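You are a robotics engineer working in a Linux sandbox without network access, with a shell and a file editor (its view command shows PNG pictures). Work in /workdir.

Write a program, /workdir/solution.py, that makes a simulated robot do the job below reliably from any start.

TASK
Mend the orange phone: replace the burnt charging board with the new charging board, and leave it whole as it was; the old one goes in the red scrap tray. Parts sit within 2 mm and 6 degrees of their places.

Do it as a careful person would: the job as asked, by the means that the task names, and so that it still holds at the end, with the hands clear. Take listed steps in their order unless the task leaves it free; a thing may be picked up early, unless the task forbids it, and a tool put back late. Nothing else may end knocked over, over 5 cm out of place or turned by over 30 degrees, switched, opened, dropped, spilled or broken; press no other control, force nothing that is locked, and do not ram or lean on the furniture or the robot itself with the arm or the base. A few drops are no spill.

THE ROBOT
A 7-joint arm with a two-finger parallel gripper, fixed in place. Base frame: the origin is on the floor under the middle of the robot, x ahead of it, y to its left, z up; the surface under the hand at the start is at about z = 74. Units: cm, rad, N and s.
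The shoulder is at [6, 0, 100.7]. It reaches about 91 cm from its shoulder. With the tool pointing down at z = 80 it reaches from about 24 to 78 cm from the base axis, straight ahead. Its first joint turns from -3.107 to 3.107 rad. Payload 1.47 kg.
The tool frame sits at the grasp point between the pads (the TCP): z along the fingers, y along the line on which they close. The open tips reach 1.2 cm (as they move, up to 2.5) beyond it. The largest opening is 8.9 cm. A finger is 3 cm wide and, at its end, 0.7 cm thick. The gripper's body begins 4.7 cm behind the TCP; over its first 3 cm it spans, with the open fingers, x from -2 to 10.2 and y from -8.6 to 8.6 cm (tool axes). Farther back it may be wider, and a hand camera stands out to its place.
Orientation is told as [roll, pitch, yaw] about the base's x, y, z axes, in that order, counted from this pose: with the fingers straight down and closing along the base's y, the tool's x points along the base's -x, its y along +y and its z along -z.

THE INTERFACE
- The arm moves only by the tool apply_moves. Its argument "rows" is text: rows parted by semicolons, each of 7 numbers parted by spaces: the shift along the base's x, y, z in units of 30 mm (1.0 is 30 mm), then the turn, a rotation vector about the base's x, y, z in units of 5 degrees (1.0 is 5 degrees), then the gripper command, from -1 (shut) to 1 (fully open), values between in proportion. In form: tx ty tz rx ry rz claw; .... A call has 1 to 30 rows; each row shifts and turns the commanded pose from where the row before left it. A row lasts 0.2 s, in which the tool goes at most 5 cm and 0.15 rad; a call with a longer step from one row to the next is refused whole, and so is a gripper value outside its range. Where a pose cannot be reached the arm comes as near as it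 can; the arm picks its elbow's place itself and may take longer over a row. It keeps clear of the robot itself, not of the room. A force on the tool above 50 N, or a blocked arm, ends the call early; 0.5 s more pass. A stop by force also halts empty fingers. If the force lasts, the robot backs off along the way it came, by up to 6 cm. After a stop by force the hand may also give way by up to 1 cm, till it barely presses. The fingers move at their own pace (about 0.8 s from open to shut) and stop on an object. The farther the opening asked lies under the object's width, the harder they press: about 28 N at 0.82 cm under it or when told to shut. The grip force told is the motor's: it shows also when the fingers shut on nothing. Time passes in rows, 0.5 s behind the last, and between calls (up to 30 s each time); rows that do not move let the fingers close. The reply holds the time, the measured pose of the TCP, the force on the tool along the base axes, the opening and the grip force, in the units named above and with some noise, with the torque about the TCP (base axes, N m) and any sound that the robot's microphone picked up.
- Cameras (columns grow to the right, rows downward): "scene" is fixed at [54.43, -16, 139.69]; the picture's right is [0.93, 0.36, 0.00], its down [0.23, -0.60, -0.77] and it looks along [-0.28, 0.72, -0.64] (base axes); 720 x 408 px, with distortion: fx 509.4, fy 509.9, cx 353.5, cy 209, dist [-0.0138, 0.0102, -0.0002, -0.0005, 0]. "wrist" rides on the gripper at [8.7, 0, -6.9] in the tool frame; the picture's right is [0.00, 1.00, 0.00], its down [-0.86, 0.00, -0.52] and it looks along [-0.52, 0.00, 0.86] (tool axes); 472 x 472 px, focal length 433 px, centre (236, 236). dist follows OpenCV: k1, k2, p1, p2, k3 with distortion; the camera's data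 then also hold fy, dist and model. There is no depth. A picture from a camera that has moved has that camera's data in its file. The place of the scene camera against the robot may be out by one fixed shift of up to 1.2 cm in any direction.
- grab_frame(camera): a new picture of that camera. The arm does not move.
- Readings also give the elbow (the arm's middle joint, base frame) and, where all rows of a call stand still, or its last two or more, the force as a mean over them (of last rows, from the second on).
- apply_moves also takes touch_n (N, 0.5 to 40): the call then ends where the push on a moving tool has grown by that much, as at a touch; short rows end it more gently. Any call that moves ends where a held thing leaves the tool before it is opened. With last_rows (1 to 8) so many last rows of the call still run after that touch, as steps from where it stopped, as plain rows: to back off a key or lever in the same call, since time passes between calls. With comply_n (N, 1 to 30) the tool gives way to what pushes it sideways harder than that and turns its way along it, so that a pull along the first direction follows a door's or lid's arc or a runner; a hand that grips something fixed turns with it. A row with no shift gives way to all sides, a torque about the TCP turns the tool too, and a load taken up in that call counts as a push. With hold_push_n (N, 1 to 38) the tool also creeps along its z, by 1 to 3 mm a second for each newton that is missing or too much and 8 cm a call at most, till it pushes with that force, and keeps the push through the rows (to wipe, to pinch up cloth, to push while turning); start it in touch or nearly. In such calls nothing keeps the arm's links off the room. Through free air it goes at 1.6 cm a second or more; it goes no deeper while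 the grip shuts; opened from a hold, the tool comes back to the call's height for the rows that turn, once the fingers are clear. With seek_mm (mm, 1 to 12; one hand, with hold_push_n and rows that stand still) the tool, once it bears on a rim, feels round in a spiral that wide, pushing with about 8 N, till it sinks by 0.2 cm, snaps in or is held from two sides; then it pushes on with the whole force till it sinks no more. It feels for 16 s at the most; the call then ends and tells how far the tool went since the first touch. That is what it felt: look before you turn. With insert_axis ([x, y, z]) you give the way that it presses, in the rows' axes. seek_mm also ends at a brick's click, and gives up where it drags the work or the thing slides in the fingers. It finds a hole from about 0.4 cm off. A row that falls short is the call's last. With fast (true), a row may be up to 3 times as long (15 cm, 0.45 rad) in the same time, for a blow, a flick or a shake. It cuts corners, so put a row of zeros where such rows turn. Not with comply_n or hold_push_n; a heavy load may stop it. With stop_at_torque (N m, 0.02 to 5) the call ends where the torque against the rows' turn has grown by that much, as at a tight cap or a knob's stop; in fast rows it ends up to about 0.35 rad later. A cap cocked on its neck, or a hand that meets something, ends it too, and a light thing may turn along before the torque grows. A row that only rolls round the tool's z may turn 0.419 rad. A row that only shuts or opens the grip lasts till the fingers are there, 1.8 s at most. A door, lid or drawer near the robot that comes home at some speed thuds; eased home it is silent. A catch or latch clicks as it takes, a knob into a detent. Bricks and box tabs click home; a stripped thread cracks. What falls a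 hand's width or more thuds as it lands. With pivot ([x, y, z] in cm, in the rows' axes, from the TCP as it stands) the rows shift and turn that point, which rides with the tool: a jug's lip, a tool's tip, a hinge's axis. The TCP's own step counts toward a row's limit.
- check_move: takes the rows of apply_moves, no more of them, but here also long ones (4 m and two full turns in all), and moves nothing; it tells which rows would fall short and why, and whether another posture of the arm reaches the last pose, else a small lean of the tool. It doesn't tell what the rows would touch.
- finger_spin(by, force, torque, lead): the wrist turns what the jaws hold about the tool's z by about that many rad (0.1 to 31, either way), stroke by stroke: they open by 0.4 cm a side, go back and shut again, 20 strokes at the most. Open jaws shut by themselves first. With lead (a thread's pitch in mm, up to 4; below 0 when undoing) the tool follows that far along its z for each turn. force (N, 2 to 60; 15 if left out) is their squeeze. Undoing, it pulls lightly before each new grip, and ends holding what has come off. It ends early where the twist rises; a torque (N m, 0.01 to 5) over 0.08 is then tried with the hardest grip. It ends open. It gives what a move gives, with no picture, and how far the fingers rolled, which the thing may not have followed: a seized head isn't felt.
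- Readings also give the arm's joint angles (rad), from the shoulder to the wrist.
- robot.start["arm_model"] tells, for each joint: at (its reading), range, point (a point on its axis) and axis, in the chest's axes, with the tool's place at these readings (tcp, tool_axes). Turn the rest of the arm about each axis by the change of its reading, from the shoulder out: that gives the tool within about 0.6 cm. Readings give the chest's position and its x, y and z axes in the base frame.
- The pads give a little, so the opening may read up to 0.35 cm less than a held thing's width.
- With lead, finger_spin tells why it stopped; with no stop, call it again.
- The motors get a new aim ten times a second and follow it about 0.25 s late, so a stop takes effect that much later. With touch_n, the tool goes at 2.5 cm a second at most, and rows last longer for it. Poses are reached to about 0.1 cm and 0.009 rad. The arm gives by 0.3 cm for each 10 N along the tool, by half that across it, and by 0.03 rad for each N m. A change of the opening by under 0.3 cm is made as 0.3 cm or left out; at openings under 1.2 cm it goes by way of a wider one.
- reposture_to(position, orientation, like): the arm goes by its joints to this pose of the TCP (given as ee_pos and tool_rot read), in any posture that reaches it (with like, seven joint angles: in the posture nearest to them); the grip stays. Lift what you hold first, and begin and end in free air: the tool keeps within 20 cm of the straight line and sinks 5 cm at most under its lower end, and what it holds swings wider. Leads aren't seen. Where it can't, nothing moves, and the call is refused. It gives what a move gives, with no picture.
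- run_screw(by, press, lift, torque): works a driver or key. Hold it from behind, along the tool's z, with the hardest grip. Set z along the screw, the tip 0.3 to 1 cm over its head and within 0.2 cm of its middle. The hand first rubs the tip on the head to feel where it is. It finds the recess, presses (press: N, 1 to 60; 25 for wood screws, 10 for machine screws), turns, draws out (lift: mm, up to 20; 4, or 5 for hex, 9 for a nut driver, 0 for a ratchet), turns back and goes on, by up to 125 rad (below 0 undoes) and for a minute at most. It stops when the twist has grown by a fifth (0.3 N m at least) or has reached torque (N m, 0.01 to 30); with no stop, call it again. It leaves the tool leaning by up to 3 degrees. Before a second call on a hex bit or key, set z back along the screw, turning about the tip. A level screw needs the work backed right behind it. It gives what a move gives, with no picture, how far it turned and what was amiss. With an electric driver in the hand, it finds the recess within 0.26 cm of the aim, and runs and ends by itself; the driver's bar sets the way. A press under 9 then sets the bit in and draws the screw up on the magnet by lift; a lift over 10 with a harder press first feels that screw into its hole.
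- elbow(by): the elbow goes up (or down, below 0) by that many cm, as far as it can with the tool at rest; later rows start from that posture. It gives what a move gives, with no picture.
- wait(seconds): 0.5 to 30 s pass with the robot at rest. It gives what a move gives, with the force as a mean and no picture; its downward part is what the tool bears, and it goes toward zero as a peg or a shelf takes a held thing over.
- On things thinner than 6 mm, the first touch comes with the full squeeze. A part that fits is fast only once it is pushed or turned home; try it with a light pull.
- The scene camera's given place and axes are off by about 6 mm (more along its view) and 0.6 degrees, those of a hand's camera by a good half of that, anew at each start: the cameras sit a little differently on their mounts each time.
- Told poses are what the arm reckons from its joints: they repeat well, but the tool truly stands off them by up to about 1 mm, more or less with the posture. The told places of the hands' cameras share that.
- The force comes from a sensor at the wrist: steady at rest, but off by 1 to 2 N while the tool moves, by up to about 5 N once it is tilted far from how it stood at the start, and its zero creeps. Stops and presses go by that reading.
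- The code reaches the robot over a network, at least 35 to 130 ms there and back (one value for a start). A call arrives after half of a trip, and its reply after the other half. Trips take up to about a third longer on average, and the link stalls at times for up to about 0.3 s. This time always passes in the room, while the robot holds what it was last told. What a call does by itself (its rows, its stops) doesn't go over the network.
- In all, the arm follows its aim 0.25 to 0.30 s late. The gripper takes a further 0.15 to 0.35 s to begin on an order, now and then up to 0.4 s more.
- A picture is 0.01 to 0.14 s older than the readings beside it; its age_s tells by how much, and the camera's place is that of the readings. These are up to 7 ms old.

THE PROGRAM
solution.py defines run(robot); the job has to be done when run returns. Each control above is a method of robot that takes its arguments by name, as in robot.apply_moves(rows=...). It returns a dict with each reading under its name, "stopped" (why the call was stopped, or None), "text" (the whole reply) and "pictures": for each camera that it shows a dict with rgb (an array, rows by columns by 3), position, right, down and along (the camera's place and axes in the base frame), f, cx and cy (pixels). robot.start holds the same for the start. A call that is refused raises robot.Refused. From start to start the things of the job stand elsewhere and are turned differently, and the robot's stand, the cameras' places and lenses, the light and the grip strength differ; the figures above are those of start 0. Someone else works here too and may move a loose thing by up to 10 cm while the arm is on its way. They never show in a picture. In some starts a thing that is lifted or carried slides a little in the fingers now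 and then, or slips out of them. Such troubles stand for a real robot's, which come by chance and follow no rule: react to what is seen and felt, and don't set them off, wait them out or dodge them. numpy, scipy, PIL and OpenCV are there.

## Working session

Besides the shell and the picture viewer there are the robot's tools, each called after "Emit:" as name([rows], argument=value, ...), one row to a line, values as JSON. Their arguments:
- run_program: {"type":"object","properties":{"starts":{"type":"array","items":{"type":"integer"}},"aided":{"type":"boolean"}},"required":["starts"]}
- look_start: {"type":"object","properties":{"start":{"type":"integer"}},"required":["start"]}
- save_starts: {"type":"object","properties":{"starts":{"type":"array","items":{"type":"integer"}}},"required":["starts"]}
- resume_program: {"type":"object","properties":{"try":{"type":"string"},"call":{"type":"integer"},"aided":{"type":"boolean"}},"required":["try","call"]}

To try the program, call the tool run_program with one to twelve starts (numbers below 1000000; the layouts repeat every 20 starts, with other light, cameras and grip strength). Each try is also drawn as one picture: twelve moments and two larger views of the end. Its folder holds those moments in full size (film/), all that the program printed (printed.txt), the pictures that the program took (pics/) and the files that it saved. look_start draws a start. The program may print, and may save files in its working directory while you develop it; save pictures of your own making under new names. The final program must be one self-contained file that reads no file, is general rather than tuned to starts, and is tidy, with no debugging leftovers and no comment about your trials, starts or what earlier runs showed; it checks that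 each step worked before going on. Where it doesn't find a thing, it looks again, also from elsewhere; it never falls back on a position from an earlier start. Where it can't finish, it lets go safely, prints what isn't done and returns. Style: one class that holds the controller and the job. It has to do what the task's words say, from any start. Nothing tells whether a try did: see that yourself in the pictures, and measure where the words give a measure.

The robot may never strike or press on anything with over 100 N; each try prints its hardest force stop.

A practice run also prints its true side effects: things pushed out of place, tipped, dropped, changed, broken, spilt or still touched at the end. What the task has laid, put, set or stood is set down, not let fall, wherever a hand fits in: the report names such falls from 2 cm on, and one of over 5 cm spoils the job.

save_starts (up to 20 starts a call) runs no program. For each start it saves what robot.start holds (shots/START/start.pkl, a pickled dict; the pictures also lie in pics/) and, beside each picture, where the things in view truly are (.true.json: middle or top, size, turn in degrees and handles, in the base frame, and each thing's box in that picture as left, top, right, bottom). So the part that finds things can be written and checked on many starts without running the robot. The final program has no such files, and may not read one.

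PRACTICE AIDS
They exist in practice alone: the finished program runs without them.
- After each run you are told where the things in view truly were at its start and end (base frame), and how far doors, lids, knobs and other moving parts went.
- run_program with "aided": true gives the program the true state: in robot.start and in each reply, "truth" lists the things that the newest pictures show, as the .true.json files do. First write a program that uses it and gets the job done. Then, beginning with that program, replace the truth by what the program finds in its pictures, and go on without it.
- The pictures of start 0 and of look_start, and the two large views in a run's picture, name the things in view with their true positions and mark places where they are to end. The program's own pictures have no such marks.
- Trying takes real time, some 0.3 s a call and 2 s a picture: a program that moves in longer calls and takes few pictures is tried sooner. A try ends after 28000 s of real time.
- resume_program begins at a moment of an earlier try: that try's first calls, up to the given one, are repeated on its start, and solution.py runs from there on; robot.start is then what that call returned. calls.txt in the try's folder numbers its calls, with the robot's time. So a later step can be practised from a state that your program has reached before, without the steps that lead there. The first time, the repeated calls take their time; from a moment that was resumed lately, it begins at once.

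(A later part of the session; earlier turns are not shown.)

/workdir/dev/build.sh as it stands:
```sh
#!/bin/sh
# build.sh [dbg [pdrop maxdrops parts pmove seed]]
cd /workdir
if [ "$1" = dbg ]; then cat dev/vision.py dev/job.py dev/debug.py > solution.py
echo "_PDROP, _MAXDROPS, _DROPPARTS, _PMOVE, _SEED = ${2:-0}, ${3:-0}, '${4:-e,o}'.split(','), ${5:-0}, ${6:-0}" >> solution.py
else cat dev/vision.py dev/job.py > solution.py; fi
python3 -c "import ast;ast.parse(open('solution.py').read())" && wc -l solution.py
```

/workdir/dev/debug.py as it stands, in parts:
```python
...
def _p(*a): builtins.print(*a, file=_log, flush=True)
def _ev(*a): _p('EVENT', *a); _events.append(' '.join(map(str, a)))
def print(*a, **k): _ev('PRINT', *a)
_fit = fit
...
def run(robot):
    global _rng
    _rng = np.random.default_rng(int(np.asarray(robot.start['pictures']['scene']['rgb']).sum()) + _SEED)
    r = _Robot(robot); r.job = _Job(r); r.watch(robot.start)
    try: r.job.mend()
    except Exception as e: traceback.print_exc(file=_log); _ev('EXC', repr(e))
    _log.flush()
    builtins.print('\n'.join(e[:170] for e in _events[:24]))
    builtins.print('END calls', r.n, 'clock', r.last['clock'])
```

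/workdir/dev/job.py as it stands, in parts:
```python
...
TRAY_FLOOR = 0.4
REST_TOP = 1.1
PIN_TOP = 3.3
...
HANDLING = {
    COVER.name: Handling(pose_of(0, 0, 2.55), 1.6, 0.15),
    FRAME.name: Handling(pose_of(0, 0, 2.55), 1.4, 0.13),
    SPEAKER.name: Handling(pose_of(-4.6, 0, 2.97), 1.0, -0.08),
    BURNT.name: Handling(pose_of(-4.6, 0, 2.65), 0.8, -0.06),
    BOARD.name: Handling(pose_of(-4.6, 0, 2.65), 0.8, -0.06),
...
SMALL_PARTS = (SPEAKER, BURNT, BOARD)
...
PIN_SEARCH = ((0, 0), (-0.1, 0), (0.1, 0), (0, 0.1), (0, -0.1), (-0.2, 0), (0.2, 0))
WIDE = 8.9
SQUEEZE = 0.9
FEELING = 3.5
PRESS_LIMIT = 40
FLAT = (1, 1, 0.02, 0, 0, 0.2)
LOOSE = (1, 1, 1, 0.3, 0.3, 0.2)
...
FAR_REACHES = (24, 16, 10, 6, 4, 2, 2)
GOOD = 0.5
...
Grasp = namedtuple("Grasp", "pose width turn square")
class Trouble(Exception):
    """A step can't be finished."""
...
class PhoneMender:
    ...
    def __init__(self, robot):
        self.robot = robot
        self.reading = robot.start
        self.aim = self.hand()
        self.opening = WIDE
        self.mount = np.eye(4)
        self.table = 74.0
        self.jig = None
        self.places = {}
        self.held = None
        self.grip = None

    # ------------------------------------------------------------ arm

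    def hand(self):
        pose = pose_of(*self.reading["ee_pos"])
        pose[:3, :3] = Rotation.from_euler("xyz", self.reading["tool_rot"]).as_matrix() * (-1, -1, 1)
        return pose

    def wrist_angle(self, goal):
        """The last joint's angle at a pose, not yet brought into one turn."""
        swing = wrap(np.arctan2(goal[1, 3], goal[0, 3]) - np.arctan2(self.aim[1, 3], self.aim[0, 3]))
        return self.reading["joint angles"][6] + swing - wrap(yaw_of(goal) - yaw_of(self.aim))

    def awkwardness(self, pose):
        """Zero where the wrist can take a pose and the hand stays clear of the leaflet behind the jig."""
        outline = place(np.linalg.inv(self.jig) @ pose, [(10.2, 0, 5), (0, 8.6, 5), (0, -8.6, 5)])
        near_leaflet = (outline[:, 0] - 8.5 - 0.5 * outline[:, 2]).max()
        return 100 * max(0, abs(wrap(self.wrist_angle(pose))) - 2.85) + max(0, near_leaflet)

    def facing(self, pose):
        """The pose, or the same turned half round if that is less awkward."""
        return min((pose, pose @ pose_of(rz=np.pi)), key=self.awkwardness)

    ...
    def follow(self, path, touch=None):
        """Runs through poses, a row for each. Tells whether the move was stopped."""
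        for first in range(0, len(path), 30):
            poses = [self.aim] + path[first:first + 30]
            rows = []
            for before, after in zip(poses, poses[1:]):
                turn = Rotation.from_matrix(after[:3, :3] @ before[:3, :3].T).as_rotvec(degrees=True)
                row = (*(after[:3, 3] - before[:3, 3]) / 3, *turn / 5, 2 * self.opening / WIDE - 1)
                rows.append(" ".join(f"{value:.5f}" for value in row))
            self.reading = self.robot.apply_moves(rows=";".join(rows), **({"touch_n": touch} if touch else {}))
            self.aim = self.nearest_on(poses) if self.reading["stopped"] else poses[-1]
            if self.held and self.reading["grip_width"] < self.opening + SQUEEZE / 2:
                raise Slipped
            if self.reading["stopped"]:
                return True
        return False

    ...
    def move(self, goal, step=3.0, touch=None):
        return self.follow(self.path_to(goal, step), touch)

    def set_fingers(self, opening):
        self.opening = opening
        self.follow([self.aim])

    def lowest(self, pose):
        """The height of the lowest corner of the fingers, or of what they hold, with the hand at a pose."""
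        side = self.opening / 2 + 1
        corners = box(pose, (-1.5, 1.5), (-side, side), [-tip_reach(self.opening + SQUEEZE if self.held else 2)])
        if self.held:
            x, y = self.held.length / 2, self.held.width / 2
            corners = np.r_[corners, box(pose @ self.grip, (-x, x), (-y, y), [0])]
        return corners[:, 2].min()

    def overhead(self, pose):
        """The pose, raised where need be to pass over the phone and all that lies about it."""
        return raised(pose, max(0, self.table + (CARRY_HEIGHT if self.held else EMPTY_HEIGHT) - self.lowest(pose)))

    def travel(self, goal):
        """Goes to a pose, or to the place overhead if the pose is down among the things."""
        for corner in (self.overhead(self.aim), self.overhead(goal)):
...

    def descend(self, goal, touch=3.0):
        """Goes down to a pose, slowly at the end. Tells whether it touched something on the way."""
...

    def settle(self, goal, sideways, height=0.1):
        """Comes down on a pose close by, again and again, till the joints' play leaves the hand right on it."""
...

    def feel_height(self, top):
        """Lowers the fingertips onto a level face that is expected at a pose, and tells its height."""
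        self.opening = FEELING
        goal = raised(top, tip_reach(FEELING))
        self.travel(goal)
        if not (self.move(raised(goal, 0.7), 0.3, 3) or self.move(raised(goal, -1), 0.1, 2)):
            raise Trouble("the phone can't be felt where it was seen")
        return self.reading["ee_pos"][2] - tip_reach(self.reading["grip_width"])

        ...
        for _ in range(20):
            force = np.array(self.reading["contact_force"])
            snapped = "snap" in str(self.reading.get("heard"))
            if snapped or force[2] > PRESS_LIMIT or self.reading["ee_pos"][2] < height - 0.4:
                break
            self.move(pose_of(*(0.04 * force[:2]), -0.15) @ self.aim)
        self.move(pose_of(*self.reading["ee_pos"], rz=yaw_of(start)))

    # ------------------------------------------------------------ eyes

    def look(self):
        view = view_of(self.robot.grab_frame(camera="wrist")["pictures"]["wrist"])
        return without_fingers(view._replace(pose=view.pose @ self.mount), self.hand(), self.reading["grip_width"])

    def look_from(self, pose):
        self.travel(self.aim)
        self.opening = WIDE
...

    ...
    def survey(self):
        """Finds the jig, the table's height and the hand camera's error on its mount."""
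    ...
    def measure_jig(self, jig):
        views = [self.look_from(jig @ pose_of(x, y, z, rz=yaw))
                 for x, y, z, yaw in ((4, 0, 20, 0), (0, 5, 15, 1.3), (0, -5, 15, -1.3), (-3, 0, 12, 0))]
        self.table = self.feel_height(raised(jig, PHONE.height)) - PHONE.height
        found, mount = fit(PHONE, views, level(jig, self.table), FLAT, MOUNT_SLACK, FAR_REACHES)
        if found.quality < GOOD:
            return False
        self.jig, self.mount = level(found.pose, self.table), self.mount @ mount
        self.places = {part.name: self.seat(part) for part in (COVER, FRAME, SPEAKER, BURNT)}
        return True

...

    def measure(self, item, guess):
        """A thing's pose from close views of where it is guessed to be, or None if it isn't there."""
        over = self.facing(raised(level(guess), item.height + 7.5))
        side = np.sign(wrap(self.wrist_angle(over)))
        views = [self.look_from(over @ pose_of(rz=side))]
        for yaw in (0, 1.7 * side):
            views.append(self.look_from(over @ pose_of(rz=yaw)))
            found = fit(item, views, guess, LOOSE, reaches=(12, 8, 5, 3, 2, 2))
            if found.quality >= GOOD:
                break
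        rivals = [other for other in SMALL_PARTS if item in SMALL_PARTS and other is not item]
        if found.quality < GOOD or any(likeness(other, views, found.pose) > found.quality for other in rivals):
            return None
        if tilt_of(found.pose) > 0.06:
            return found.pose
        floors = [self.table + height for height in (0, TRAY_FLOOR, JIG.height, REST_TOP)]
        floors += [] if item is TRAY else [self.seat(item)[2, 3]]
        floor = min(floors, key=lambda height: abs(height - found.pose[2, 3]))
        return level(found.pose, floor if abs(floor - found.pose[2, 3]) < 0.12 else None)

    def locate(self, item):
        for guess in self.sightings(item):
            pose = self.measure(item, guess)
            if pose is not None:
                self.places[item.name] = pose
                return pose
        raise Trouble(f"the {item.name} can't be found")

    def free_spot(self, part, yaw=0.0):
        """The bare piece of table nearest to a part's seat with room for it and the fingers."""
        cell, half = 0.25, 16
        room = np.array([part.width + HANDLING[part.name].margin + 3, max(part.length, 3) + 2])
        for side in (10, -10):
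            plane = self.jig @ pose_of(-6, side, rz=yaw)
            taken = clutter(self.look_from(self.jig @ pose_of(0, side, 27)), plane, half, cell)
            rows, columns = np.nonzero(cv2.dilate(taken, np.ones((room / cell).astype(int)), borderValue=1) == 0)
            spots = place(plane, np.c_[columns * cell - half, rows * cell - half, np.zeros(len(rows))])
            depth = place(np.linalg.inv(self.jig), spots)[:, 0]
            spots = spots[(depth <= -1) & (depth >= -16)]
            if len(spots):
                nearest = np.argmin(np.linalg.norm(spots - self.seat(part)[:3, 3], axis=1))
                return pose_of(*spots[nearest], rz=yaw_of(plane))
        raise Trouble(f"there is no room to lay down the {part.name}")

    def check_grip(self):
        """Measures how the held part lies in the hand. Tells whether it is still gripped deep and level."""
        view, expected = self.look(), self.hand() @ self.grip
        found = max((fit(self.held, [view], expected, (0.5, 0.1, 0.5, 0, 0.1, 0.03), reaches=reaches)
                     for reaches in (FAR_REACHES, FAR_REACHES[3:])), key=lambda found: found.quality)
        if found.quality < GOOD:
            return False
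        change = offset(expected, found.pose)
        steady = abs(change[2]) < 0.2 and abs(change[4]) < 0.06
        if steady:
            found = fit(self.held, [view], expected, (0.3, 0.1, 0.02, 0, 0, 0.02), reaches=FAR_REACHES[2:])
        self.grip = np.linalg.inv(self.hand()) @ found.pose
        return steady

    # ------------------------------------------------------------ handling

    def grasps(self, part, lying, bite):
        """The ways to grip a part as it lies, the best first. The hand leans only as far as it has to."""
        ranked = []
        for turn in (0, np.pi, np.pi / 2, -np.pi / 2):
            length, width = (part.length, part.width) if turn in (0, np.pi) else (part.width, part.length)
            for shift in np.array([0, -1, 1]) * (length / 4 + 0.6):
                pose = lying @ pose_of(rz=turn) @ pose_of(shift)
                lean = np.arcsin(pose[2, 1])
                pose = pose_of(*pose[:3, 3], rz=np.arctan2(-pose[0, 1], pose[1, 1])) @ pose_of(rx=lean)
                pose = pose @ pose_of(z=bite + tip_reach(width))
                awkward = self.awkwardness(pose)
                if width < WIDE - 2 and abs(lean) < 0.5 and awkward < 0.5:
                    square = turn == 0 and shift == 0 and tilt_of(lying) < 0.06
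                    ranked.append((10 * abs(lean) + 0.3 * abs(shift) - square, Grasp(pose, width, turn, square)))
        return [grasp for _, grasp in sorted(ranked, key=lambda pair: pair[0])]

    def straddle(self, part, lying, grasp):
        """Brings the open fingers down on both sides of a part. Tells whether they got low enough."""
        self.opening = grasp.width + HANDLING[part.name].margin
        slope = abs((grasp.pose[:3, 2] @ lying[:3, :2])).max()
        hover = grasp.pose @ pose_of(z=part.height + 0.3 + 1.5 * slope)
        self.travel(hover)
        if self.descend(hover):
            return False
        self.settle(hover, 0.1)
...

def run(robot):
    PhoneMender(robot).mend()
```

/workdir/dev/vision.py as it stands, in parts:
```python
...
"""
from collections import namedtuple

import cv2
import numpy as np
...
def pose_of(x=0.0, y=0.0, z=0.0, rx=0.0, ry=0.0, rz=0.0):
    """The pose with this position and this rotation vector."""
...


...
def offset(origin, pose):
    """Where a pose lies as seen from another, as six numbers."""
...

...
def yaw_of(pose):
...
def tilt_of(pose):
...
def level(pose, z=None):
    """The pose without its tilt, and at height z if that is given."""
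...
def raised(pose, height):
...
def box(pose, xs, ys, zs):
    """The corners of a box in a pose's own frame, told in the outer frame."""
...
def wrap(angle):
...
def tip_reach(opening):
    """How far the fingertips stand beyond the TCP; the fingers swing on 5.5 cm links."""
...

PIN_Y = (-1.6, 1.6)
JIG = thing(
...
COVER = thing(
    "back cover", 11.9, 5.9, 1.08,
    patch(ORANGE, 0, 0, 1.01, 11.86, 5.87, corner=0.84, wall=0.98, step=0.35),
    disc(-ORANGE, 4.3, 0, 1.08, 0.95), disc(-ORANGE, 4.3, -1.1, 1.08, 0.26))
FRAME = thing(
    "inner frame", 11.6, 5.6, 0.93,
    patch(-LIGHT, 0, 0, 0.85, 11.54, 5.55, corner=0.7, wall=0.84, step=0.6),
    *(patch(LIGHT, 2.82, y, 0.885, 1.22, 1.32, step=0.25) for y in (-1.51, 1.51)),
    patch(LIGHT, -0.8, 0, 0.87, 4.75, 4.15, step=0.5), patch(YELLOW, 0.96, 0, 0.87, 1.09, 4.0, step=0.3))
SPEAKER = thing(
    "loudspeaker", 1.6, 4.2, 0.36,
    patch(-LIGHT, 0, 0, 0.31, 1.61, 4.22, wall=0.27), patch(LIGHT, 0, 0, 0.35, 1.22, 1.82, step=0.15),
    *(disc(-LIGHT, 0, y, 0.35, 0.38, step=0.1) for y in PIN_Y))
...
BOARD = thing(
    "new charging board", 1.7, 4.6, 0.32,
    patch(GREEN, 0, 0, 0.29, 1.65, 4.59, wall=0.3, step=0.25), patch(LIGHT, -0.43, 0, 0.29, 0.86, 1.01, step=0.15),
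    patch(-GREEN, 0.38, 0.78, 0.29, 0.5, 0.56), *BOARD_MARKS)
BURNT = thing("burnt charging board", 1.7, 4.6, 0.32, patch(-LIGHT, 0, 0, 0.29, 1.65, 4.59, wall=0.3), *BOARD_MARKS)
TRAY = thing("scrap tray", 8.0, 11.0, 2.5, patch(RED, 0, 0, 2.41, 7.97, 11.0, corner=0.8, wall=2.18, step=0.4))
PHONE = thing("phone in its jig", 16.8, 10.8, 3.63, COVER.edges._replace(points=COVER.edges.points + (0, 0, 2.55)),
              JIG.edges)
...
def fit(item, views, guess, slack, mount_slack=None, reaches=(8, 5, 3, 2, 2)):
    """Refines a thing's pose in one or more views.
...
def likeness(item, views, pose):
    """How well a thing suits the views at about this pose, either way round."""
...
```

```bash
cd /workdir && grep -h 'feel_height.*TOUCH\|snap\|press<' runs/020_start*/log.txt | cut -c1-170; grep -v 'travel<\|PIC\|TRUE\|fit measure' runs/020_start14/log.txt | cut -c1-190 | sed -n '150,230p' | grep -v 'press<\|descend<straddle'; grep -v 'travel<\|PIC\|TRUE\|fit measure' runs/020_start6/log.txt | cut -c1-190 | sed -n '/search new/,/LOCATED loud/p'
```

```text
15 t25 feel_height<measure_jig<survey [33.92, 39.21, 80.03] tip 77.59 F [-0.1, -0.1, 0.7] w 3.48 ff 0.2 q7 0.2  TOUCH
327 t493 press<clip_on [33.9, 39.56, 78.93] tip 76.76 F [-0.8, 0.0, 2.6] w 5.6 ff 23.5 q7 0.5  
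328 t494 press<clip_on [33.9, 39.58, 78.92] tip 76.75 F [-1.9, -1.7, 7.3] w 5.6 ff 24.0 q7 0.5  
329 t494 press<clip_on [33.89, 39.58, 78.91] tip 76.74 F [-1.3, -0.6, 8.5] w 5.6 ff 23.8 q7 0.5  
330 t495 press<clip_on [33.88, 39.59, 78.91] tip 76.74 F [-0.7, -1.4, 11.9] w 5.6 ff 23.9 q7 0.5  
331 t496 press<clip_on [33.87, 39.6, 78.9] tip 76.73 F [-1.3, -2.3, 14.1] w 5.6 ff 23.8 q7 0.5  
332 t497 press<clip_on [33.86, 39.59, 78.89] tip 76.72 F [-0.9, -1.8, 17.1] w 5.6 ff 23.5 q7 0.5  
333 t497 press<clip_on [33.85, 39.6, 78.85] tip 76.68 F [-1.4, -1.0, 18.9] w 5.6 ff 23.3 q7 0.5  
334 t498 press<clip_on [33.86, 39.52, 78.77] tip 76.60 F [-0.3, -1.4, 19.1] w 5.6 ff 23.6 q7 0.5 snap 
335 t499 press<clip_on [33.87, 39.53, 78.78] tip 76.61 F [1.6, 1.1, -0.3] w 5.6 ff 23.3 q7 0.5  
344 t512 feel_height<clip_on [33.85, 39.48, 79.92] tip 77.48 F [-0.4, 0.0, 0.4] w 3.52 ff 0.0 q7 0.5  TOUCH
369 t546 press<clip_on [33.93, 39.59, 78.89] tip 76.78 F [-0.4, 0.0, 2.4] w 5.92 ff 24.0 q7 0.5  
370 t547 press<clip_on [33.92, 39.61, 78.9] tip 76.79 F [0.0, -0.6, 6.3] w 5.92 ff 24.4 q7 0.5  
371 t548 press<clip_on [33.93, 39.61, 78.9] tip 76.79 F [-0.8, -0.4, 8.2] w 5.92 ff 24.7 q7 0.5  
372 t549 press<clip_on [33.93, 39.62, 78.89] tip 76.78 F [-1.8, -2.1, 12.5] w 5.92 ff 24.6 q7 0.5  
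373 t550 press<clip_on [33.92, 39.62, 78.88] tip 76.77 F [-1.1, -2.4, 14.1] w 5.92 ff 24.3 q7 0.5  
374 t550 press<clip_on [33.91, 39.6, 78.78] tip 76.67 F [-1.4, -1.7, 15.0] w 5.92 ff 24.6 q7 0.5 snap 
375 t551 press<clip_on [33.91, 39.6, 78.78] tip 76.67 F [-0.2, 0.5, 0.5] w 5.92 ff 24.4 q7 0.5  
384 t564 feel_height<clip_on [33.89, 39.62, 80.07] tip 77.63 F [-0.5, 0.4, 0.4] w 3.52 ff 0.1 q7 0.4  TOUCH
14 t26 feel_height<measure_jig<survey [46.95, 9.03, 80.05] tip 77.61 F [0.0, 0.0, 0.5] w 3.48 ff 0.0 q7 0.2  TOUCH
216 t349 press<clip_on [47.05, 9.09, 79.01] tip 76.84 F [-2.0, -1.0, 3.0] w 5.59 ff 23.8 q7 0.5  
217 t350 press<clip_on [47.05, 9.08, 79.0] tip 76.83 F [-3.5, -0.5, 8.1] w 5.59 ff 23.8 q7 0.5  
218 t350 press<clip_on [47.04, 9.07, 78.99] tip 76.82 F [-1.9, -0.2, 9.4] w 5.59 ff 23.8 q7 0.5  
219 t351 press<clip_on [47.04, 9.08, 78.99] tip 76.82 F [-2.7, -1.2, 13.8] w 5.59 ff 23.4 q7 0.5  
220 t352 press<clip_on [47.03, 9.06, 78.98] tip 76.81 F [-1.4, 0.6, 15.2] w 5.59 ff 24.0 q7 0.5  
221 t353 press<clip_on [46.99, 9.06, 78.9] tip 76.73 F [-1.7, 0.2, 17.6] w 5.59 ff 23.8 q7 0.5 snap 
222 t354 press<clip_on [46.99, 9.06, 78.9] tip 76.73 F [-1.2, -0.7, 0.6] w 5.59 ff 23.9 q7 0.5  
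231 t366 feel_height<clip_on [47.06, 9.13, 79.92] tip 77.48 F [-0.3, -0.5, 0.6] w 3.48 ff 0.0 q7 0.5  TOUCH
256 t402 press<clip_on [47.13, 9.05, 78.88] tip 76.78 F [-0.8, -0.6, 3.2] w 5.93 ff 24.0 q7 0.5  
257 t403 press<clip_on [47.14, 9.04, 78.87] tip 76.77 F [-1.9, 0.1, 7.9] w 5.93 ff 24.2 q7 0.5  
258 t404 press<clip_on [47.13, 9.05, 78.86] tip 76.76 F [-1.7, -0.9, 10.1] w 5.93 ff 23.9 q7 0.5  
259 t405 press<clip_on [47.1, 9.07, 78.79] tip 76.69 F [-1.8, -0.5, 12.0] w 5.93 ff 23.8 q7 0.5 snap 
260 t406 press<clip_on [47.1, 9.07, 78.79] tip 76.69 F [0.2, -0.3, 0.7] w 5.93 ff 24.5 q7 0.5  
269 t419 feel_height<clip_on [47.09, 9.03, 80.08] tip 77.64 F [-0.2, -0.4, 0.8] w 3.53 ff 0.1 q7 0.5  TOUCH
242 t375 lift<pick<put_on_pins [30.7, 36.3, 80.79] tip 78.41 F [-0.4, 0.3, 0.0] w 4.2 ff 22.8 q7 0.4  
   fit check_grip<line_up<put_on_pins loudspeaker: [30.60 36.15 78.36] yaw 45.2 tilt 0.8 q 0.96 shown 0.84 
   fit check_grip<line_up<put_on_pins loudspeaker: [30.60 36.15 78.36] yaw 45.2 tilt 0.8 q 0.96 shown 0.84 
   fit check_grip<line_up<put_on_pins loudspeaker: [30.70 36.25 78.51] yaw 44.9 tilt 0.0 q 0.88 shown 0.84 
246 t379 descend<line_up<put_on_pins [30.62, 36.21, 79.83] tip 77.45 F [-0.1, 0.2, 0.1] w 4.2 ff 23.5 q7 0.4  
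249 t383 descend<put_on_pins [30.59, 36.31, 79.41] tip 77.03 F [0.4, 1.0, 0.5] w 4.2 ff 22.9 q7 0.4  TOUCH
   fit check_grip<line_up<put_on_pins loudspeaker: [30.43 36.06 78.28] yaw 45.1 tilt 0.7 q 0.94 shown 0.84 
   fit check_grip<line_up<put_on_pins loudspeaker: [30.43 36.05 78.28] yaw 45.1 tilt 0.7 q 0.94 shown 0.84 
   fit check_grip<line_up<put_on_pins loudspeaker: [30.56 36.17 78.45] yaw 44.8 tilt 0.1 q 0.81 shown 0.84 
254 t388 descend<line_up<put_on_pins [30.5, 36.19, 79.86] tip 77.48 F [0.0, 0.5, 0.0] w 4.2 ff 22.4 q7 0.4  
255 t389 descend<put_on_pins [30.52, 36.23, 79.72] tip 77.34 F [-0.2, 0.6, 0.4] w 4.2 ff 22.7 q7 0.4  TOUCH
   fit check_grip<line_up<put_on_pins loudspeaker: [30.65 36.24 78.25] yaw 45.0 tilt 0.5 q 0.94 shown 0.84 
   fit check_grip<line_up<put_on_pins loudspeaker: [30.65 36.24 78.25] yaw 45.0 tilt 0.5 q 0.94 shown 0.84 
   fit check_grip<line_up<put_on_pins loudspeaker: [30.77 36.36 78.43] yaw 44.9 tilt 0.2 q 0.88 shown 0.84 
260 t394 descend<line_up<put_on_pins [30.59, 36.32, 79.85] tip 77.47 F [-0.2, 0.2, -0.1] w 4.2 ff 21.9 q7 0.4  
261 t396 descend<put_on_pins [30.62, 36.36, 79.39] tip 77.01 F [-0.1, 0.2, 0.0] w 4.2 ff 23.1 q7 0.4  TOUCH
   fit check_grip<line_up<put_on_pins loudspeaker: [30.42 36.26 78.31] yaw 44.8 tilt 0.5 q 0.96 shown 0.84 
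   fit check_grip<line_up<put_on_pins loudspeaker: [30.42 36.26 78.31] yaw 44.8 tilt 0.5 q 0.96 shown 0.84 
   fit check_grip<line_up<put_on_pins loudspeaker: [30.50 36.34 78.42] yaw 44.7 tilt 0.2 q 0.96 shown 0.84 
266 t401 descend<line_up<put_on_pins [30.5, 36.33, 79.84] tip 77.46 F [-0.2, 0.5, 0.1] w 4.2 ff 22.9 q7 0.4  
267 t402 descend<put_on_pins [30.52, 36.37, 79.72] tip 77.34 F [-0.4, 0.4, 0.6] w 4.2 ff 22.7 q7 0.4  TOUCH
   fit check_grip<line_up<put_on_pins loudspeaker: [30.60 36.11 78.26] yaw 44.8 tilt 0.2 q 0.95 shown 0.85 
   fit check_grip<line_up<put_on_pins loudspeaker: [30.60 36.11 78.26] yaw 44.8 tilt 0.2 q 0.95 shown 0.85 
   fit check_grip<line_up<put_on_pins loudspeaker: [30.70 36.21 78.40] yaw 44.7 tilt 0.2 q 0.93 shown 0.84 
272 t407 descend<line_up<put_on_pins [30.62, 36.19, 79.85] tip 77.47 F [-0.3, 0.4, -0.2] w 4.2 ff 22.8 q7 0.4  
273 t409 descend<put_on_pins [30.64, 36.28, 79.38] tip 77.00 F [-0.2, 0.6, 0.5] w 4.2 ff 22.4 q7 0.4  TOUCH
274 t410 set_fingers<release<let_go<put_on_pins [30.64, 36.28, 79.38] tip 77.14 F [-0.1, 0.5, 0.0] w 5.2 ff 0.1 q7 0.4  
275 t411 withdraw<release<let_go<put_on_pins [30.58, 36.21, 81.98] tip 79.74 F [-0.1, 0.6, -0.1] w 5.2 ff 0.0 q7 0.3  
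      rival burnt charging board 0.31
      rival new charging board 0.24
   LOCATED loudspeaker rel [-4.61 -0.08  2.97] [30.71 36.22 76.93] yaw 44.5 tilt 0.0 err [ 0.01 -0.08 -0.09] dyaw -0.5 true tilt 0
   LOCATED inner frame rel [-14.58  10.97   0.  ] [15.85 37.07 73.96] yaw 44.7 tilt 0.0 err [-0.05 -0.13 -0.08] dyaw -0.3 true tilt 0
288 t432 set_fingers<pick<clip_on [15.81, 37.05, 76.28] tip 74.11 F [0.0, 0.2, 0.2] w 5.6 ff 23.2 q7 0.8  
289 t435 lift<pick<clip_on [15.76, 37.06, 80.79] tip 78.62 F [-0.2, 0.3, -0.2] w 5.6 ff 23.6 q7 0.6  
   fit check_grip<line_up<clip_on inner frame: [33.87 39.42 78.38] yaw 44.6 tilt 2.6 q 0.96 shown 0.92 
   fit check_grip<line_up<clip_on inner frame: [33.87 39.42 78.38] yaw 44.6 tilt 2.6 q 0.96 shown 0.92 
   fit check_grip<line_up<clip_on inner frame: [33.82 39.40 78.45] yaw 44.1 tilt 0.0 q 0.73 shown 0.92 
293 t441 descend<line_up<clip_on [33.78, 39.53, 80.24] tip 78.07 F [-0.2, 0.4, -0.3] w 5.6 ff 22.5 q7 0.4  
297 t445 descend<clip_on [33.96, 39.56, 79.49] tip 77.32 F [-0.4, 0.5, -0.4] w 5.6 ff 23.0 q7 0.4  
298 t446 descend<clip_on [33.88, 39.53, 79.25] tip 77.08 F [-1.9, 0.3, -0.4] w 5.6 ff 22.8 q7 0.5  TOUCH
301 t453 descend<set_down<clip_on [15.8, 37.05, 76.65] tip 74.48 F [-0.2, 0.1, 0.1] w 5.6 ff 23.0 q7 0.8  
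302 t455 descend<set_down<clip_on [15.81, 37.06, 76.38] tip 74.21 F [-0.4, 0.1, 0.9] w 5.6 ff 23.1 q7 0.8  TOUCH
303 t456 set_fingers<release<let_go<set_down<clip_on [15.81, 37.06, 76.38] tip 74.53 F [-0.3, 0.3, 0.0] w 7.0 ff 0.1 q7 0.8  
304 t458 withdraw<release<let_go<set_down<clip_on [15.78, 37.05, 81.98] tip 80.13 F [-0.4, 0.5, -0.4] w 7.0 ff 0.0 q7 0.5  
   LOCATED inner frame rel [-14.54  10.91   0.  ] [15.92 37.05 73.96] yaw 44.6 tilt 0.0 err [ 0.02 -0.05 -0.08] dyaw -0.4 true tilt 0
314 t475 set_fingers<pick<clip_on [15.91, 37.0, 76.24] tip 74.07 F [-0.4, 0.3, 0.1] w 5.6 ff 23.6 q7 0.8  
315 t478 lift<pick<clip_on [15.86, 36.96, 80.62] tip 78.45 F [-0.5, 0.4, -0.4] w 5.6 ff 23.5 q7 0.5  
   fit check_grip<line_up<clip_on inner frame: [33.89 39.34 78.37] yaw 44.4 tilt 0.1 q 0.95 shown 0.87 
   fit check_grip<line_up<clip_on inner frame: [33.89 39.34 78.37] yaw 44.4 tilt 0.1 q 0.95 shown 0.87 
   fit check_grip<line_up<clip_on inner frame: [33.89 39.34 78.37] yaw 44.4 tilt 0.0 q 0.94 shown 0.87 
319 t484 descend<line_up<clip_on [33.93, 39.46, 80.1] tip 77.93 F [-0.2, 0.3, -0.4] w 5.6 ff 23.5 q7 0.4  
325 t489 descend<clip_on [33.9, 39.56, 79.48] tip 77.31 F [-0.4, 0.2, 0.0] w 5.6 ff 23.2 q7 0.5  
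326 t492 descend<clip_on [33.9, 39.55, 78.94] tip 76.77 F [-0.7, 0.4, 0.8] w 5.6 ff 23.0 q7 0.5  TOUCH
336 t500 set_fingers<release<let_go<clip_on [33.79, 39.48, 78.72] tip 76.88 F [-0.1, 0.3, 0.2] w 7.04 ff 0.0 q7 0.5  
337 t502 withdraw<release<let_go<clip_on [33.79, 39.53, 81.92] tip 80.08 F [0.0, 0.1, 0.0] w 7.04 ff 0.0 q7 0.4  
   LOCATED inner frame rel [-0.01  0.04  2.55] [33.90 39.54 76.51] yaw 44.9 tilt 0.0 err [-0.   -0.06 -0.03] dyaw -0.1 true tilt 0
343 t509 feel_height<clip_on [33.9, 39.52, 80.51] tip 78.07 F [-0.5, 0.3, 0.1] w 3.52 ff 0.0 q7 0.4  
344 t512 feel_height<clip_on [33.85, 39.48, 79.92] tip 77.48 F [-0.4, 0.0, 0.4] w 3.52 ff 0.0 q7 0.5  TOUCH
   LOCATED back cover rel [-1.2  11.48  0.  ] [25.00 46.84 73.96] yaw 44.6 tilt 0.0 err [ 0.   -0.06 -0.  ] dyaw -0.4 true tilt 0
356 t529 set_fingers<pick<clip_on [24.95, 46.89, 76.22] tip 74.11 F [-0.7, 0.0, 0.0] w 5.92 ff 24.3 q7 0.8  
357 t533 lift<pick<clip_on [25.0, 46.88, 80.57] tip 78.46 F [-0.6, 0.5, -0.3] w 5.92 ff 24.2 q7 0.7  
   fit check_grip<line_up<clip_on back cover: [33.85 39.54 78.26] yaw 44.6 tilt 0.1 q 1.00 shown 0.67 
   search new charging board: [44.34 -6.96 74.92] yaw 88.7 tilt 0.7 q 0.97 shown 1.00
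   search new charging board: [47.67 -7.17 75.33] yaw -97.4 tilt 2.2 q 0.35 shown 1.00
   search new charging board: [43.71 -8.24 76.69] yaw 178.9 tilt 14.9 q 0.32 shown 1.00
      rival loudspeaker 0.19
      rival burnt charging board 0.54
   LOCATED new charging board rel [ -2.55 -15.95   1.1 ] [44.47 -6.91 75.08] yaw 88.8 tilt 0.0 err [ 0.07 -0.01 -0.06] dyaw -0.2 true tilt 0
121 t201 descend<straddle<pick<put_on_pins [44.44, -7.02, 78.75] tip 76.55 F [-0.2, -0.4, 0.1] w 5.4 ff 0.2 q7 -1.7  
122 t204 descend<straddle<pick<put_on_pins [44.41, -6.99, 77.84] tip 75.64 F [-0.3, -0.3, 0.4] w 5.4 ff 0.1 q7 -1.6  
123 t206 descend<straddle<pick<put_on_pins [44.4, -6.96, 77.26] tip 75.06 F [-0.3, -0.5, 0.3] w 5.4 ff 0.1 q7 -1.6  
124 t207 set_fingers<pick<put_on_pins [44.49, -7.03, 77.26] tip 74.94 F [-0.4, -0.3, 0.5] w 4.61 ff 22.6 q7 -1.6  
125 t210 lift<pick<put_on_pins [44.43, -7.05, 80.7] tip 78.38 F [-0.4, -0.4, 0.1] w 4.61 ff 22.3 q7 -1.7  
   fit check_grip<line_up<put_on_pins new charging board: [42.39 8.99 78.33] yaw 0.4 tilt 0.6 q 0.85 shown 0.89 
   fit check_grip<line_up<put_on_pins new charging board: [42.38 8.99 78.33] yaw 0.4 tilt 0.6 q 0.84 shown 0.89 
130 t220 descend<set_down<put_on_pins [44.5, -7.16, 77.85] tip 75.53 F [-0.3, -0.6, 0.2] w 4.61 ff 22.5 q7 -1.6  
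131 t222 descend<set_down<put_on_pins [44.46, -7.16, 77.48] tip 75.16 F [-0.2, -0.5, 0.5] w 4.61 ff 22.5 q7 -1.6  TOUCH
132 t223 set_fingers<release<let_go<set_down<put_on_pins [44.45, -7.16, 77.48] tip 75.28 F [-0.2, -0.5, 0.2] w 5.4 ff 0.0 q7 -1.6  
133 t225 withdraw<release<let_go<set_down<put_on_pins [44.43, -7.08, 81.95] tip 79.75 F [-0.5, -0.4, 0.1] w 5.4 ff 0.0 q7 -1.7  
      rival loudspeaker 0.18
      rival burnt charging board 0.53
   LOCATED new charging board rel [ -2.55 -16.03   1.1 ] [44.47 -7.00 75.08] yaw 89.0 tilt 0.0 err [ 0.07  0.   -0.06] dyaw -0.0 true tilt 0
139 t233 descend<straddle<pick<put_on_pins [44.47, -7.07, 78.84] tip 76.64 F [-0.4, -0.4, 0.4] w 5.4 ff 0.2 q7 -1.7  
140 t236 descend<straddle<pick<put_on_pins [44.48, -7.11, 77.9] tip 75.70 F [-0.5, -0.5, 0.3] w 5.4 ff 0.1 q7 -1.6  
143 t240 descend<straddle<pick<put_on_pins [44.42, -7.0, 77.26] tip 75.06 F [-0.3, -0.6, 0.2] w 5.4 ff 0.0 q7 -1.6  
144 t241 set_fingers<pick<put_on_pins [44.41, -6.99, 77.26] tip 74.94 F [-0.2, -0.4, 0.2] w 4.61 ff 22.4 q7 -1.6  
145 t244 lift<pick<put_on_pins [44.44, -7.04, 80.72] tip 78.40 F [-0.2, -0.5, 0.1] w 4.61 ff 22.6 q7 -1.7  
   fit check_grip<line_up<put_on_pins new charging board: [42.41 9.03 78.61] yaw 0.8 tilt 0.3 q 0.90 shown 0.87 
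   fit check_grip<line_up<put_on_pins new charging board: [42.41 9.03 78.61] yaw 0.8 tilt 0.3 q 0.90 shown 0.87 
   fit check_grip<line_up<put_on_pins new charging board: [42.37 9.03 78.57] yaw 0.7 tilt 0.2 q 0.90 shown 0.88 
149 t251 descend<line_up<put_on_pins [42.43, 9.04, 79.79] tip 77.47 F [-0.3, -0.4, 0.3] w 4.61 ff 22.6 q7 0.3  
150 t253 descend<put_on_pins [42.43, 9.07, 79.37] tip 77.05 F [-0.6, -0.5, 0.6] w 4.61 ff 22.5 q7 0.3  TOUCH
   fit check_grip<line_up<put_on_pins new charging board: [42.30 9.02 78.60] yaw 0.5 tilt 0.1 q 0.89 shown 0.87 
   fit check_grip<line_up<put_on_pins new charging board: [42.30 9.02 78.60] yaw 0.5 tilt 0.1 q 0.89 shown 0.87 
   fit check_grip<line_up<put_on_pins new charging board: [42.25 9.02 78.56] yaw 0.4 tilt 0.1 q 0.86 shown 0.87 
154 t258 descend<line_up<put_on_pins [42.34, 9.02, 79.72] tip 77.40 F [-0.3, -0.4, 0.2] w 4.61 ff 23.1 q7 0.3  
158 t263 descend<put_on_pins [42.32, 9.06, 79.01] tip 76.69 F [-0.2, -0.5, 0.3] w 4.61 ff 22.3 q7 0.3  TOUCH
159 t264 set_fingers<release<let_go<put_on_pins [42.31, 9.06, 79.01] tip 76.81 F [-0.3, -0.4, 0.2] w 5.4 ff 0.1 q7 0.3  
160 t266 withdraw<release<let_go<put_on_pins [42.35, 9.12, 81.94] tip 79.74 F [-0.3, -0.4, 0.2] w 5.4 ff 0.1 q7 0.2  
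      rival loudspeaker 0.28
      rival burnt charging board 0.73
   LOCATED new charging board rel [-4.63 -0.    2.65] [42.39 9.04 76.63] yaw -0.5 tilt 0.0 err [-0.01  0.04 -0.01] dyaw -0.5 true tilt 0
      rival burnt charging board 0.42
      rival new charging board 0.20
   LOCATED loudspeaker rel [-11.43  -0.02   0.  ] [35.60 9.01 73.98] yaw -0.6 tilt 0.0 err [-0.    0.01 -0.04] dyaw -0.6 true tilt 0
```

```bash
cd /workdir && python3 - <<'E'
j=open('dev/job.py').read()
def rep(a,b):
    global j
    assert j.count(a)==1,a
    j=j.replace(a,b)
def between(a,b,new):
    global j
    i=j.index(a); k=j.index(b,i)
    j=j[:i]+new+j[k:]
rep("FEELING = 3.5\n","")
rep("        self.grip = None\n","        self.grip = None\n        self.snapped = False\n")
rep("""            if self.held and self.reading["grip_width"] <""","""            self.snapped |= "snap" in str(self.reading.get("heard"))
            if self.held and self.reading["grip_width"] <""")
between("    def feel_height(","    # ------------------------------------------------------------ eyes",'''    def feel_top(self, part, pose):
        """Lowers the fingertips onto a part, and tells how much higher it is than it would be at a pose."""
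        self.opening = min(part.width - 0.7, 3.9)
        goal = raised(pose, part.height + tip_reach(self.opening))
        self.travel(goal)
        if not (self.move(raised(goal, 0.7), 0.3, 3) or self.move(raised(goal, -1), 0.1, 2)):
            raise Trouble(f"the {part.name} can't be felt where it was seen")
        return self.reading["ee_pos"][2] - goal[2, 3]

    def press(self):
        """Pushes down step by step, giving way sideways, till clips snap or the push is of no use."""
        height = self.reading["ee_pos"][2]
        for _ in range(20):
            force = np.array(self.reading["contact_force"])
            if self.snapped or force[2] > PRESS_LIMIT or self.reading["ee_pos"][2] < height - 0.4:
                break
            self.move(pose_of(*(0.04 * force[:2]), -0.15) @ self.aim)
        self.move(self.hand())

''')
rep("self.table = self.feel_height(raised(jig, PHONE.height)) - PHONE.height","self.table += self.feel_top(PHONE, jig)")
between("    def measure(self, item, guess):","    def locate(",'''    def measure(self, item, guess):
        """A thing's pose from close views of where it is guessed to be, or None if it isn't there."""
        over = self.facing(raised(level(guess), item.height + 7.5))
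        side = np.sign(wrap(self.wrist_angle(over)))
        views = [self.look_from(over @ pose_of(rz=side))]
        for yaw in (0, 1.7 * side):
            views.append(self.look_from(over @ pose_of(rz=yaw)))
            found = fit(item, views, guess, LOOSE, reaches=FAR_REACHES[1:])
            if found.quality >= GOOD:
                break
        rivals = [other for other in SMALL_PARTS if item in SMALL_PARTS and other is not item]
        if found.quality < GOOD or any(likeness(other, views, found.pose) > found.quality for other in rivals):
            return None
        if np.ptp(underside(item, found.pose)[:, 2]) > 0.45:
            return found.pose
        floors = [self.places[item.name][2, 3]] if item.name in self.places else []
        floors += [self.table, self.table + REST_TOP] + ([] if item is TRAY else [self.seat(item)[2, 3]])
        floor = next((height for height in floors if abs(height - found.pose[2, 3]) < 0.3), None)
        return level(fit(item, views[1:2], level(found.pose, floor), FLAT, reaches=FAR_REACHES[3:]).pose, floor)

''')
rep("""            x, y = self.held.length / 2, self.held.width / 2
            corners = np.r_[corners, box(pose @ self.grip, (-x, x), (-y, y), [0])]
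""","""            corners = np.r_[corners, underside(self.held, pose @ self.grip)]
""")
rep("def free_spot(self, part, yaw=0.0):","def free_spot(self, part, yaw):")
between("    def check_grip(","def run(robot)",'''    def check_grip(self):
        """Measures how the held part lies in the hand. Tells whether it is seen there, and about level."""
        view, expected = self.look(), self.hand() @ self.grip
        found = max((fit(self.held, [view], expected, (0.5, 0.1, 0.5, 0, 0.1, 0.03), reaches=reaches)
                     for reaches in (FAR_REACHES, FAR_REACHES[3:])), key=lambda found: found.quality)
        if found.quality >= GOOD:
            self.grip = np.linalg.inv(self.hand()) @ found.pose
        return found.quality >= GOOD and tilt_of(self.grip) < 0.12

    # ------------------------------------------------------------ handling

    def grasps(self, part, lying, deeper):
        """The ways to grip a part as it lies, the best first. The hand leans only as far as it has to."""
        seated = np.linalg.norm(offset(self.seat(part), lying)[:3]) < 0.5
        bite = HANDLING[part.name].bite - deeper - (0.12 if part in SMALL_PARTS and not seated else 0)
        ranked = []
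        for turn, length, width in ((0, part.length, part.width), (np.pi / 2, part.width, part.length)):
            for shift in np.array([0, -1, 1]) * (length / 4 + 0.6):
                base = lying @ pose_of(rz=turn) @ pose_of(shift)
                lean = np.arcsin(base[2, 1])
                base = pose_of(*base[:3, 3], rz=np.arctan2(-base[0, 1], base[1, 1])) @ pose_of(rx=lean)
                pose = self.facing(base @ pose_of(z=bite + tip_reach(width)))
                if width < WIDE - 2 and abs(lean) < 0.5 and self.awkwardness(pose) < 0.5:
                    miss = offset(lying, pose)
                    square = shift == 0 and np.linalg.norm(miss[3:]) < 0.06
                    grasp = Grasp(pose, width, wrap(yaw_of(pose) - yaw_of(lying)), square)
                    ranked.append((10 * abs(lean) + 0.3 * abs(shift) + 0.1 * turn, grasp))
        return [grasp for _, grasp in sorted(ranked, key=lambda pair: pair[0])]

    def straddle(self, part, lying, grasp):
        """Brings the open fingers down on both sides of a part. Tells whether they got low enough."""
        self.opening = grasp.width + HANDLING[part.name].margin
        slope = np.abs(grasp.pose[:3, 2] @ lying[:3, :2]).max()
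        hover = grasp.pose @ pose_of(z=part.height + 0.4 + 1.5 * slope)
        self.travel(hover)
        if self.descend(hover):
            return False
        self.settle(hover, 0.1)
        goal = grasp.pose
        if self.descend(goal):
            tips = self.hand() @ pose_of(z=-tip_reach(self.opening))
            if offset(lying, tips)[2] > 0.55 * part.height + slope:
                return False
            goal = goal @ pose_of(z=offset(goal, tips)[2] + tip_reach(grasp.width) - 0.06)
        self.settle(goal, 0.08, 0.05)
        return True

    def lift(self, part, lying):
        """Draws the gripped part out of its seat, slowly, and up to the height at which it is carried."""
        self.held, self.grip, self.snapped = part, np.linalg.inv(self.hand()) @ lying, False
        self.move(self.overhead(self.aim @ pose_of(z=1)), 0.3)
        for _ in range(5):
            if self.reading["contact_force"][2] > -6:
                return
            self.move(raised(self.aim, 0.2))
        raise Trouble(f"the {part.name} doesn't come off")

    def withdraw(self, opening):
        self.set_fingers(opening)
        self.move(self.overhead(self.aim @ pose_of(z=1)), 1.0)

    def let_go(self):
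        """Notes where the held part is, opens the fingers and takes them away."""
        part, self.held = self.held, None
        self.places[part.name] = self.hand() @ self.grip
        self.withdraw(self.opening + SQUEEZE + HANDLING[part.name].margin)

    def set_down(self, *spots):
        """Lays the held part on the first of these spots that is free, with the hand turned as the spot is."""
        for spot in spots:
            goal = level(spot) @ pose_of(*-self.grip[:2, 3])
            goal = raised(goal, spot[2, 3] - underside(self.held, goal @ self.grip)[:, 2].min())
            self.travel(goal)
            touched = self.descend(raised(goal, -0.5))
            if touched and (self.hand()[2, 3] < goal[2, 3] + 1.0 or spot is spots[-1]):
                return self.let_go()
        raise Trouble(f"nothing bears the {self.held.name}")

    def line_up(self, pose):
        """Brings the held part exactly to a pose just above its seat. Tells whether the grip allows that."""
        self.travel(pose @ np.linalg.inv(self.grip))
        if not self.check_grip():
            return False
        goal = pose @ np.linalg.inv(self.grip)
        self.travel(goal)
        if self.descend(goal):
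            return False
        self.settle(goal, 0.03)
        return True

    def bring(self, part, has_arrived, deliver):
        """Looks at a part and takes it on towards its place, again and again till it is there.

        Where the fingers are in the way of something, the next grasp is tried; where they close
        on the wrong width, a higher or a deeper one. A part that can't be gripped square is
        laid on the table first.
        """
        blocked, deeper = 0, 0.0
        for _ in range(20):
            lying = self.locate(part)
            if has_arrived(part, lying):
                return
            grasps = self.grasps(part, lying, deeper)
            if not grasps:
                raise Trouble(f"the {part.name} lies where it can't be gripped")
            grasp = grasps[blocked % len(grasps)]
            if grasp.square and self.is_on_table(part, lying):
                spare = lying
            else:
                spare = self.free_spot(part, -grasp.turn / 2) @ pose_of(rz=grasp.turn)
            if not self.straddle(part, lying, grasp):
                blocked += 1
                self.withdraw(self.opening)
                continue
            self.set_fingers(grasp.width - SQUEEZE)
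            excess = self.reading["grip_width"] - grasp.width
            if abs(excess) > 0.2:
                deeper -= 0.08 * np.sign(excess)
                self.withdraw(grasp.width + HANDLING[part.name].margin)
                continue
            blocked, deeper = 0, 0.0
            try:
                self.lift(part, lying)
                if grasp.square:
                    deliver(part, spare)
                else:
                    self.set_down(spare)
            except Slipped:
                self.let_go()
        raise Trouble(f"the {part.name} doesn't get to its place")

    # ------------------------------------------------------------ steps

    def is_on_table(self, part, lying):
        return underside(part, lying)[:, 2].max() < self.table + 0.2

    def lay_aside(self, part, spare):
        self.set_down(spare)

    def is_in_tray(self, part, lying):
        x, y, z = np.abs(offset(self.locate(TRAY), lying)[:3])
        return x < TRAY.length / 2 - 0.5 and y < TRAY.width / 2 - 0.5 and z < TRAY.height - 0.6

    def lay_in_tray(self, part, spare):
        self.set_down(self.facing(level(self.places[TRAY.name], self.table + TRAY_FLOOR)), spare)

    def gap_under(self, part, lying):
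        """How far a part stands above its seat, by touch; infinite where it is seen to lie elsewhere."""
        if (np.abs(offset(self.seat(part), lying)) > (0.3, 0.3, 0.5, 0.1, 0.3, 0.1)).any():
            return np.inf
        return self.feel_top(part, self.seat(part))

    def is_on_pins(self, part, lying):
        return self.gap_under(part, lying) < 0.17

    def put_on_pins(self, part, spare):
        seat = self.seat(part)
        hover = self.table + PIN_TOP + 0.3 - seat[2, 3]
        for x, y in PIN_SEARCH:
            if not self.line_up(seat @ pose_of(x, y, hover)):
                break
            self.descend(raised(self.aim, -hover - 0.15), touch=2)
            if (self.hand() @ self.grip)[2, 3] < self.table + PIN_TOP - 0.17:
                return self.let_go()
        self.set_down(spare)

    def is_clipped(self, part, lying):
        """Tells whether a part is home; one that only rests on its clips is pressed with the fingertips first."""
        gap = self.gap_under(part, lying)
        if 0.09 < gap < 0.5 and not self.snapped:
            self.press()
            gap = self.gap_under(part, lying)
        return gap <= (0.2 if self.snapped else 0.09)

    def clip_on(self, part, spare):
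        seat = self.seat(part)
        if self.line_up(raised(seat, 1.3)):
            self.descend(raised(self.aim, -1.5), touch=5)
            if (self.hand() @ self.grip)[2, 3] < seat[2, 3] + 0.4:
                self.press()
                return self.let_go()
        self.set_down(spare)

    def stand_clear(self):
        """Sets down whatever is still held, right where the hand is, and lifts the hand away."""
        if self.held:
            with suppress(Slipped):
                self.descend(raised(self.aim, self.table - 0.5 - self.lowest(self.aim)))
            self.let_go()
        self.move(raised(self.aim, max(1, self.table + 18 - self.aim[2, 3])))

    def mend(self):
        steps = [
            ("take off the back cover", COVER, self.is_on_table, self.lay_aside),
            ("take out the inner frame", FRAME, self.is_on_table, self.lay_aside),
            ("take out the loudspeaker", SPEAKER, self.is_on_table, self.lay_aside),
            ("put the burnt board in the scrap tray", BURNT, self.is_in_tray, self.lay_in_tray),
            ("fit the new board", BOARD, self.is_on_pins, self.put_on_pins),
            ("refit the loudspeaker", SPEAKER, self.is_on_pins, self.put_on_pins),
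            ("refit the inner frame", FRAME, self.is_clipped, self.clip_on),
            ("refit the back cover", COVER, self.is_clipped, self.clip_on),
        ]
        try:
            self.survey()
            while steps:
                self.bring(*steps[0][1:])
                steps.pop(0)
            print("The phone is mended and the burnt board is in the scrap tray.")
        except (Trouble, self.robot.Refused) as trouble:
            print(f"Stopped: {trouble}. Not done: {', '.join(step[0] for step in steps)}.")
        self.stand_clear()


''')
open('dev/job.py','w').write(j)
s=open('dev/vision.py').read()
s=s.replace("from collections import namedtuple\n","from collections import namedtuple\nfrom contextlib import suppress\n")
s=s.replace('''PIN_Y = (''','''def underside(item, pose):
    """The corners of a thing's underside."""
    return box(pose, (-item.length / 2, item.length / 2), (-item.width / 2, item.width / 2), [0])


PIN_Y = (''')
open('dev/vision.py','w').write(s)
d=open('dev/debug.py').read()
d=d.replace("def print(*a, **k): _ev('PRINT', *a)","def print(*a, **k): _ev('PRINT', *a) if 'is mended' not in a[0] else _ev('OK')")
d=d.replace("'call')","'call', 'bring')")
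d=d.replace("    def locate(self, item):\n","""    def lift(self, part, lying):
        self.lifts = getattr(self, 'lifts', '') + part.name[0].upper() if part.name[0] != 'b' else getattr(self, 'lifts', '') + part.name[:2]
        return super().lift(part, lying)
    def straddle(self, part, lying, grasp):
        ok = super().straddle(part, lying, grasp); self.tries = getattr(self, 'tries', 0) + 1
        if not ok or not grasp.square: _ev(self.robot.n, 'GRASP', part.name, 'turn %.0f' % np.degrees(grasp.turn), 'shift %.1f' % offset(grasp.pose, lying)[0], 'lean %.0f' % np.degrees(tilt_of(grasp.pose)), 'ok' if ok else 'BLOCKED')
        return ok
    def feel_top(self, part, pose):
        g = super().feel_top(part, pose); _p('   FELT', part.name, round(g, 2)); self.felt = getattr(self, 'felt', []) + [round(float(g), 2)]; return g
    def locate(self, item):
""")
d=d.replace("builtins.print('END calls', r.n, 'clock', r.last['clock'])","builtins.print('END', getattr(r.job, 'lifts', ''), 'tries', getattr(r.job, 'tries', 0), 'felt', getattr(r.job, 'felt', []))")
open('dev/debug.py','w').write(d)
E
dev/build.sh dbg
```

```text
1006 solution.py
```

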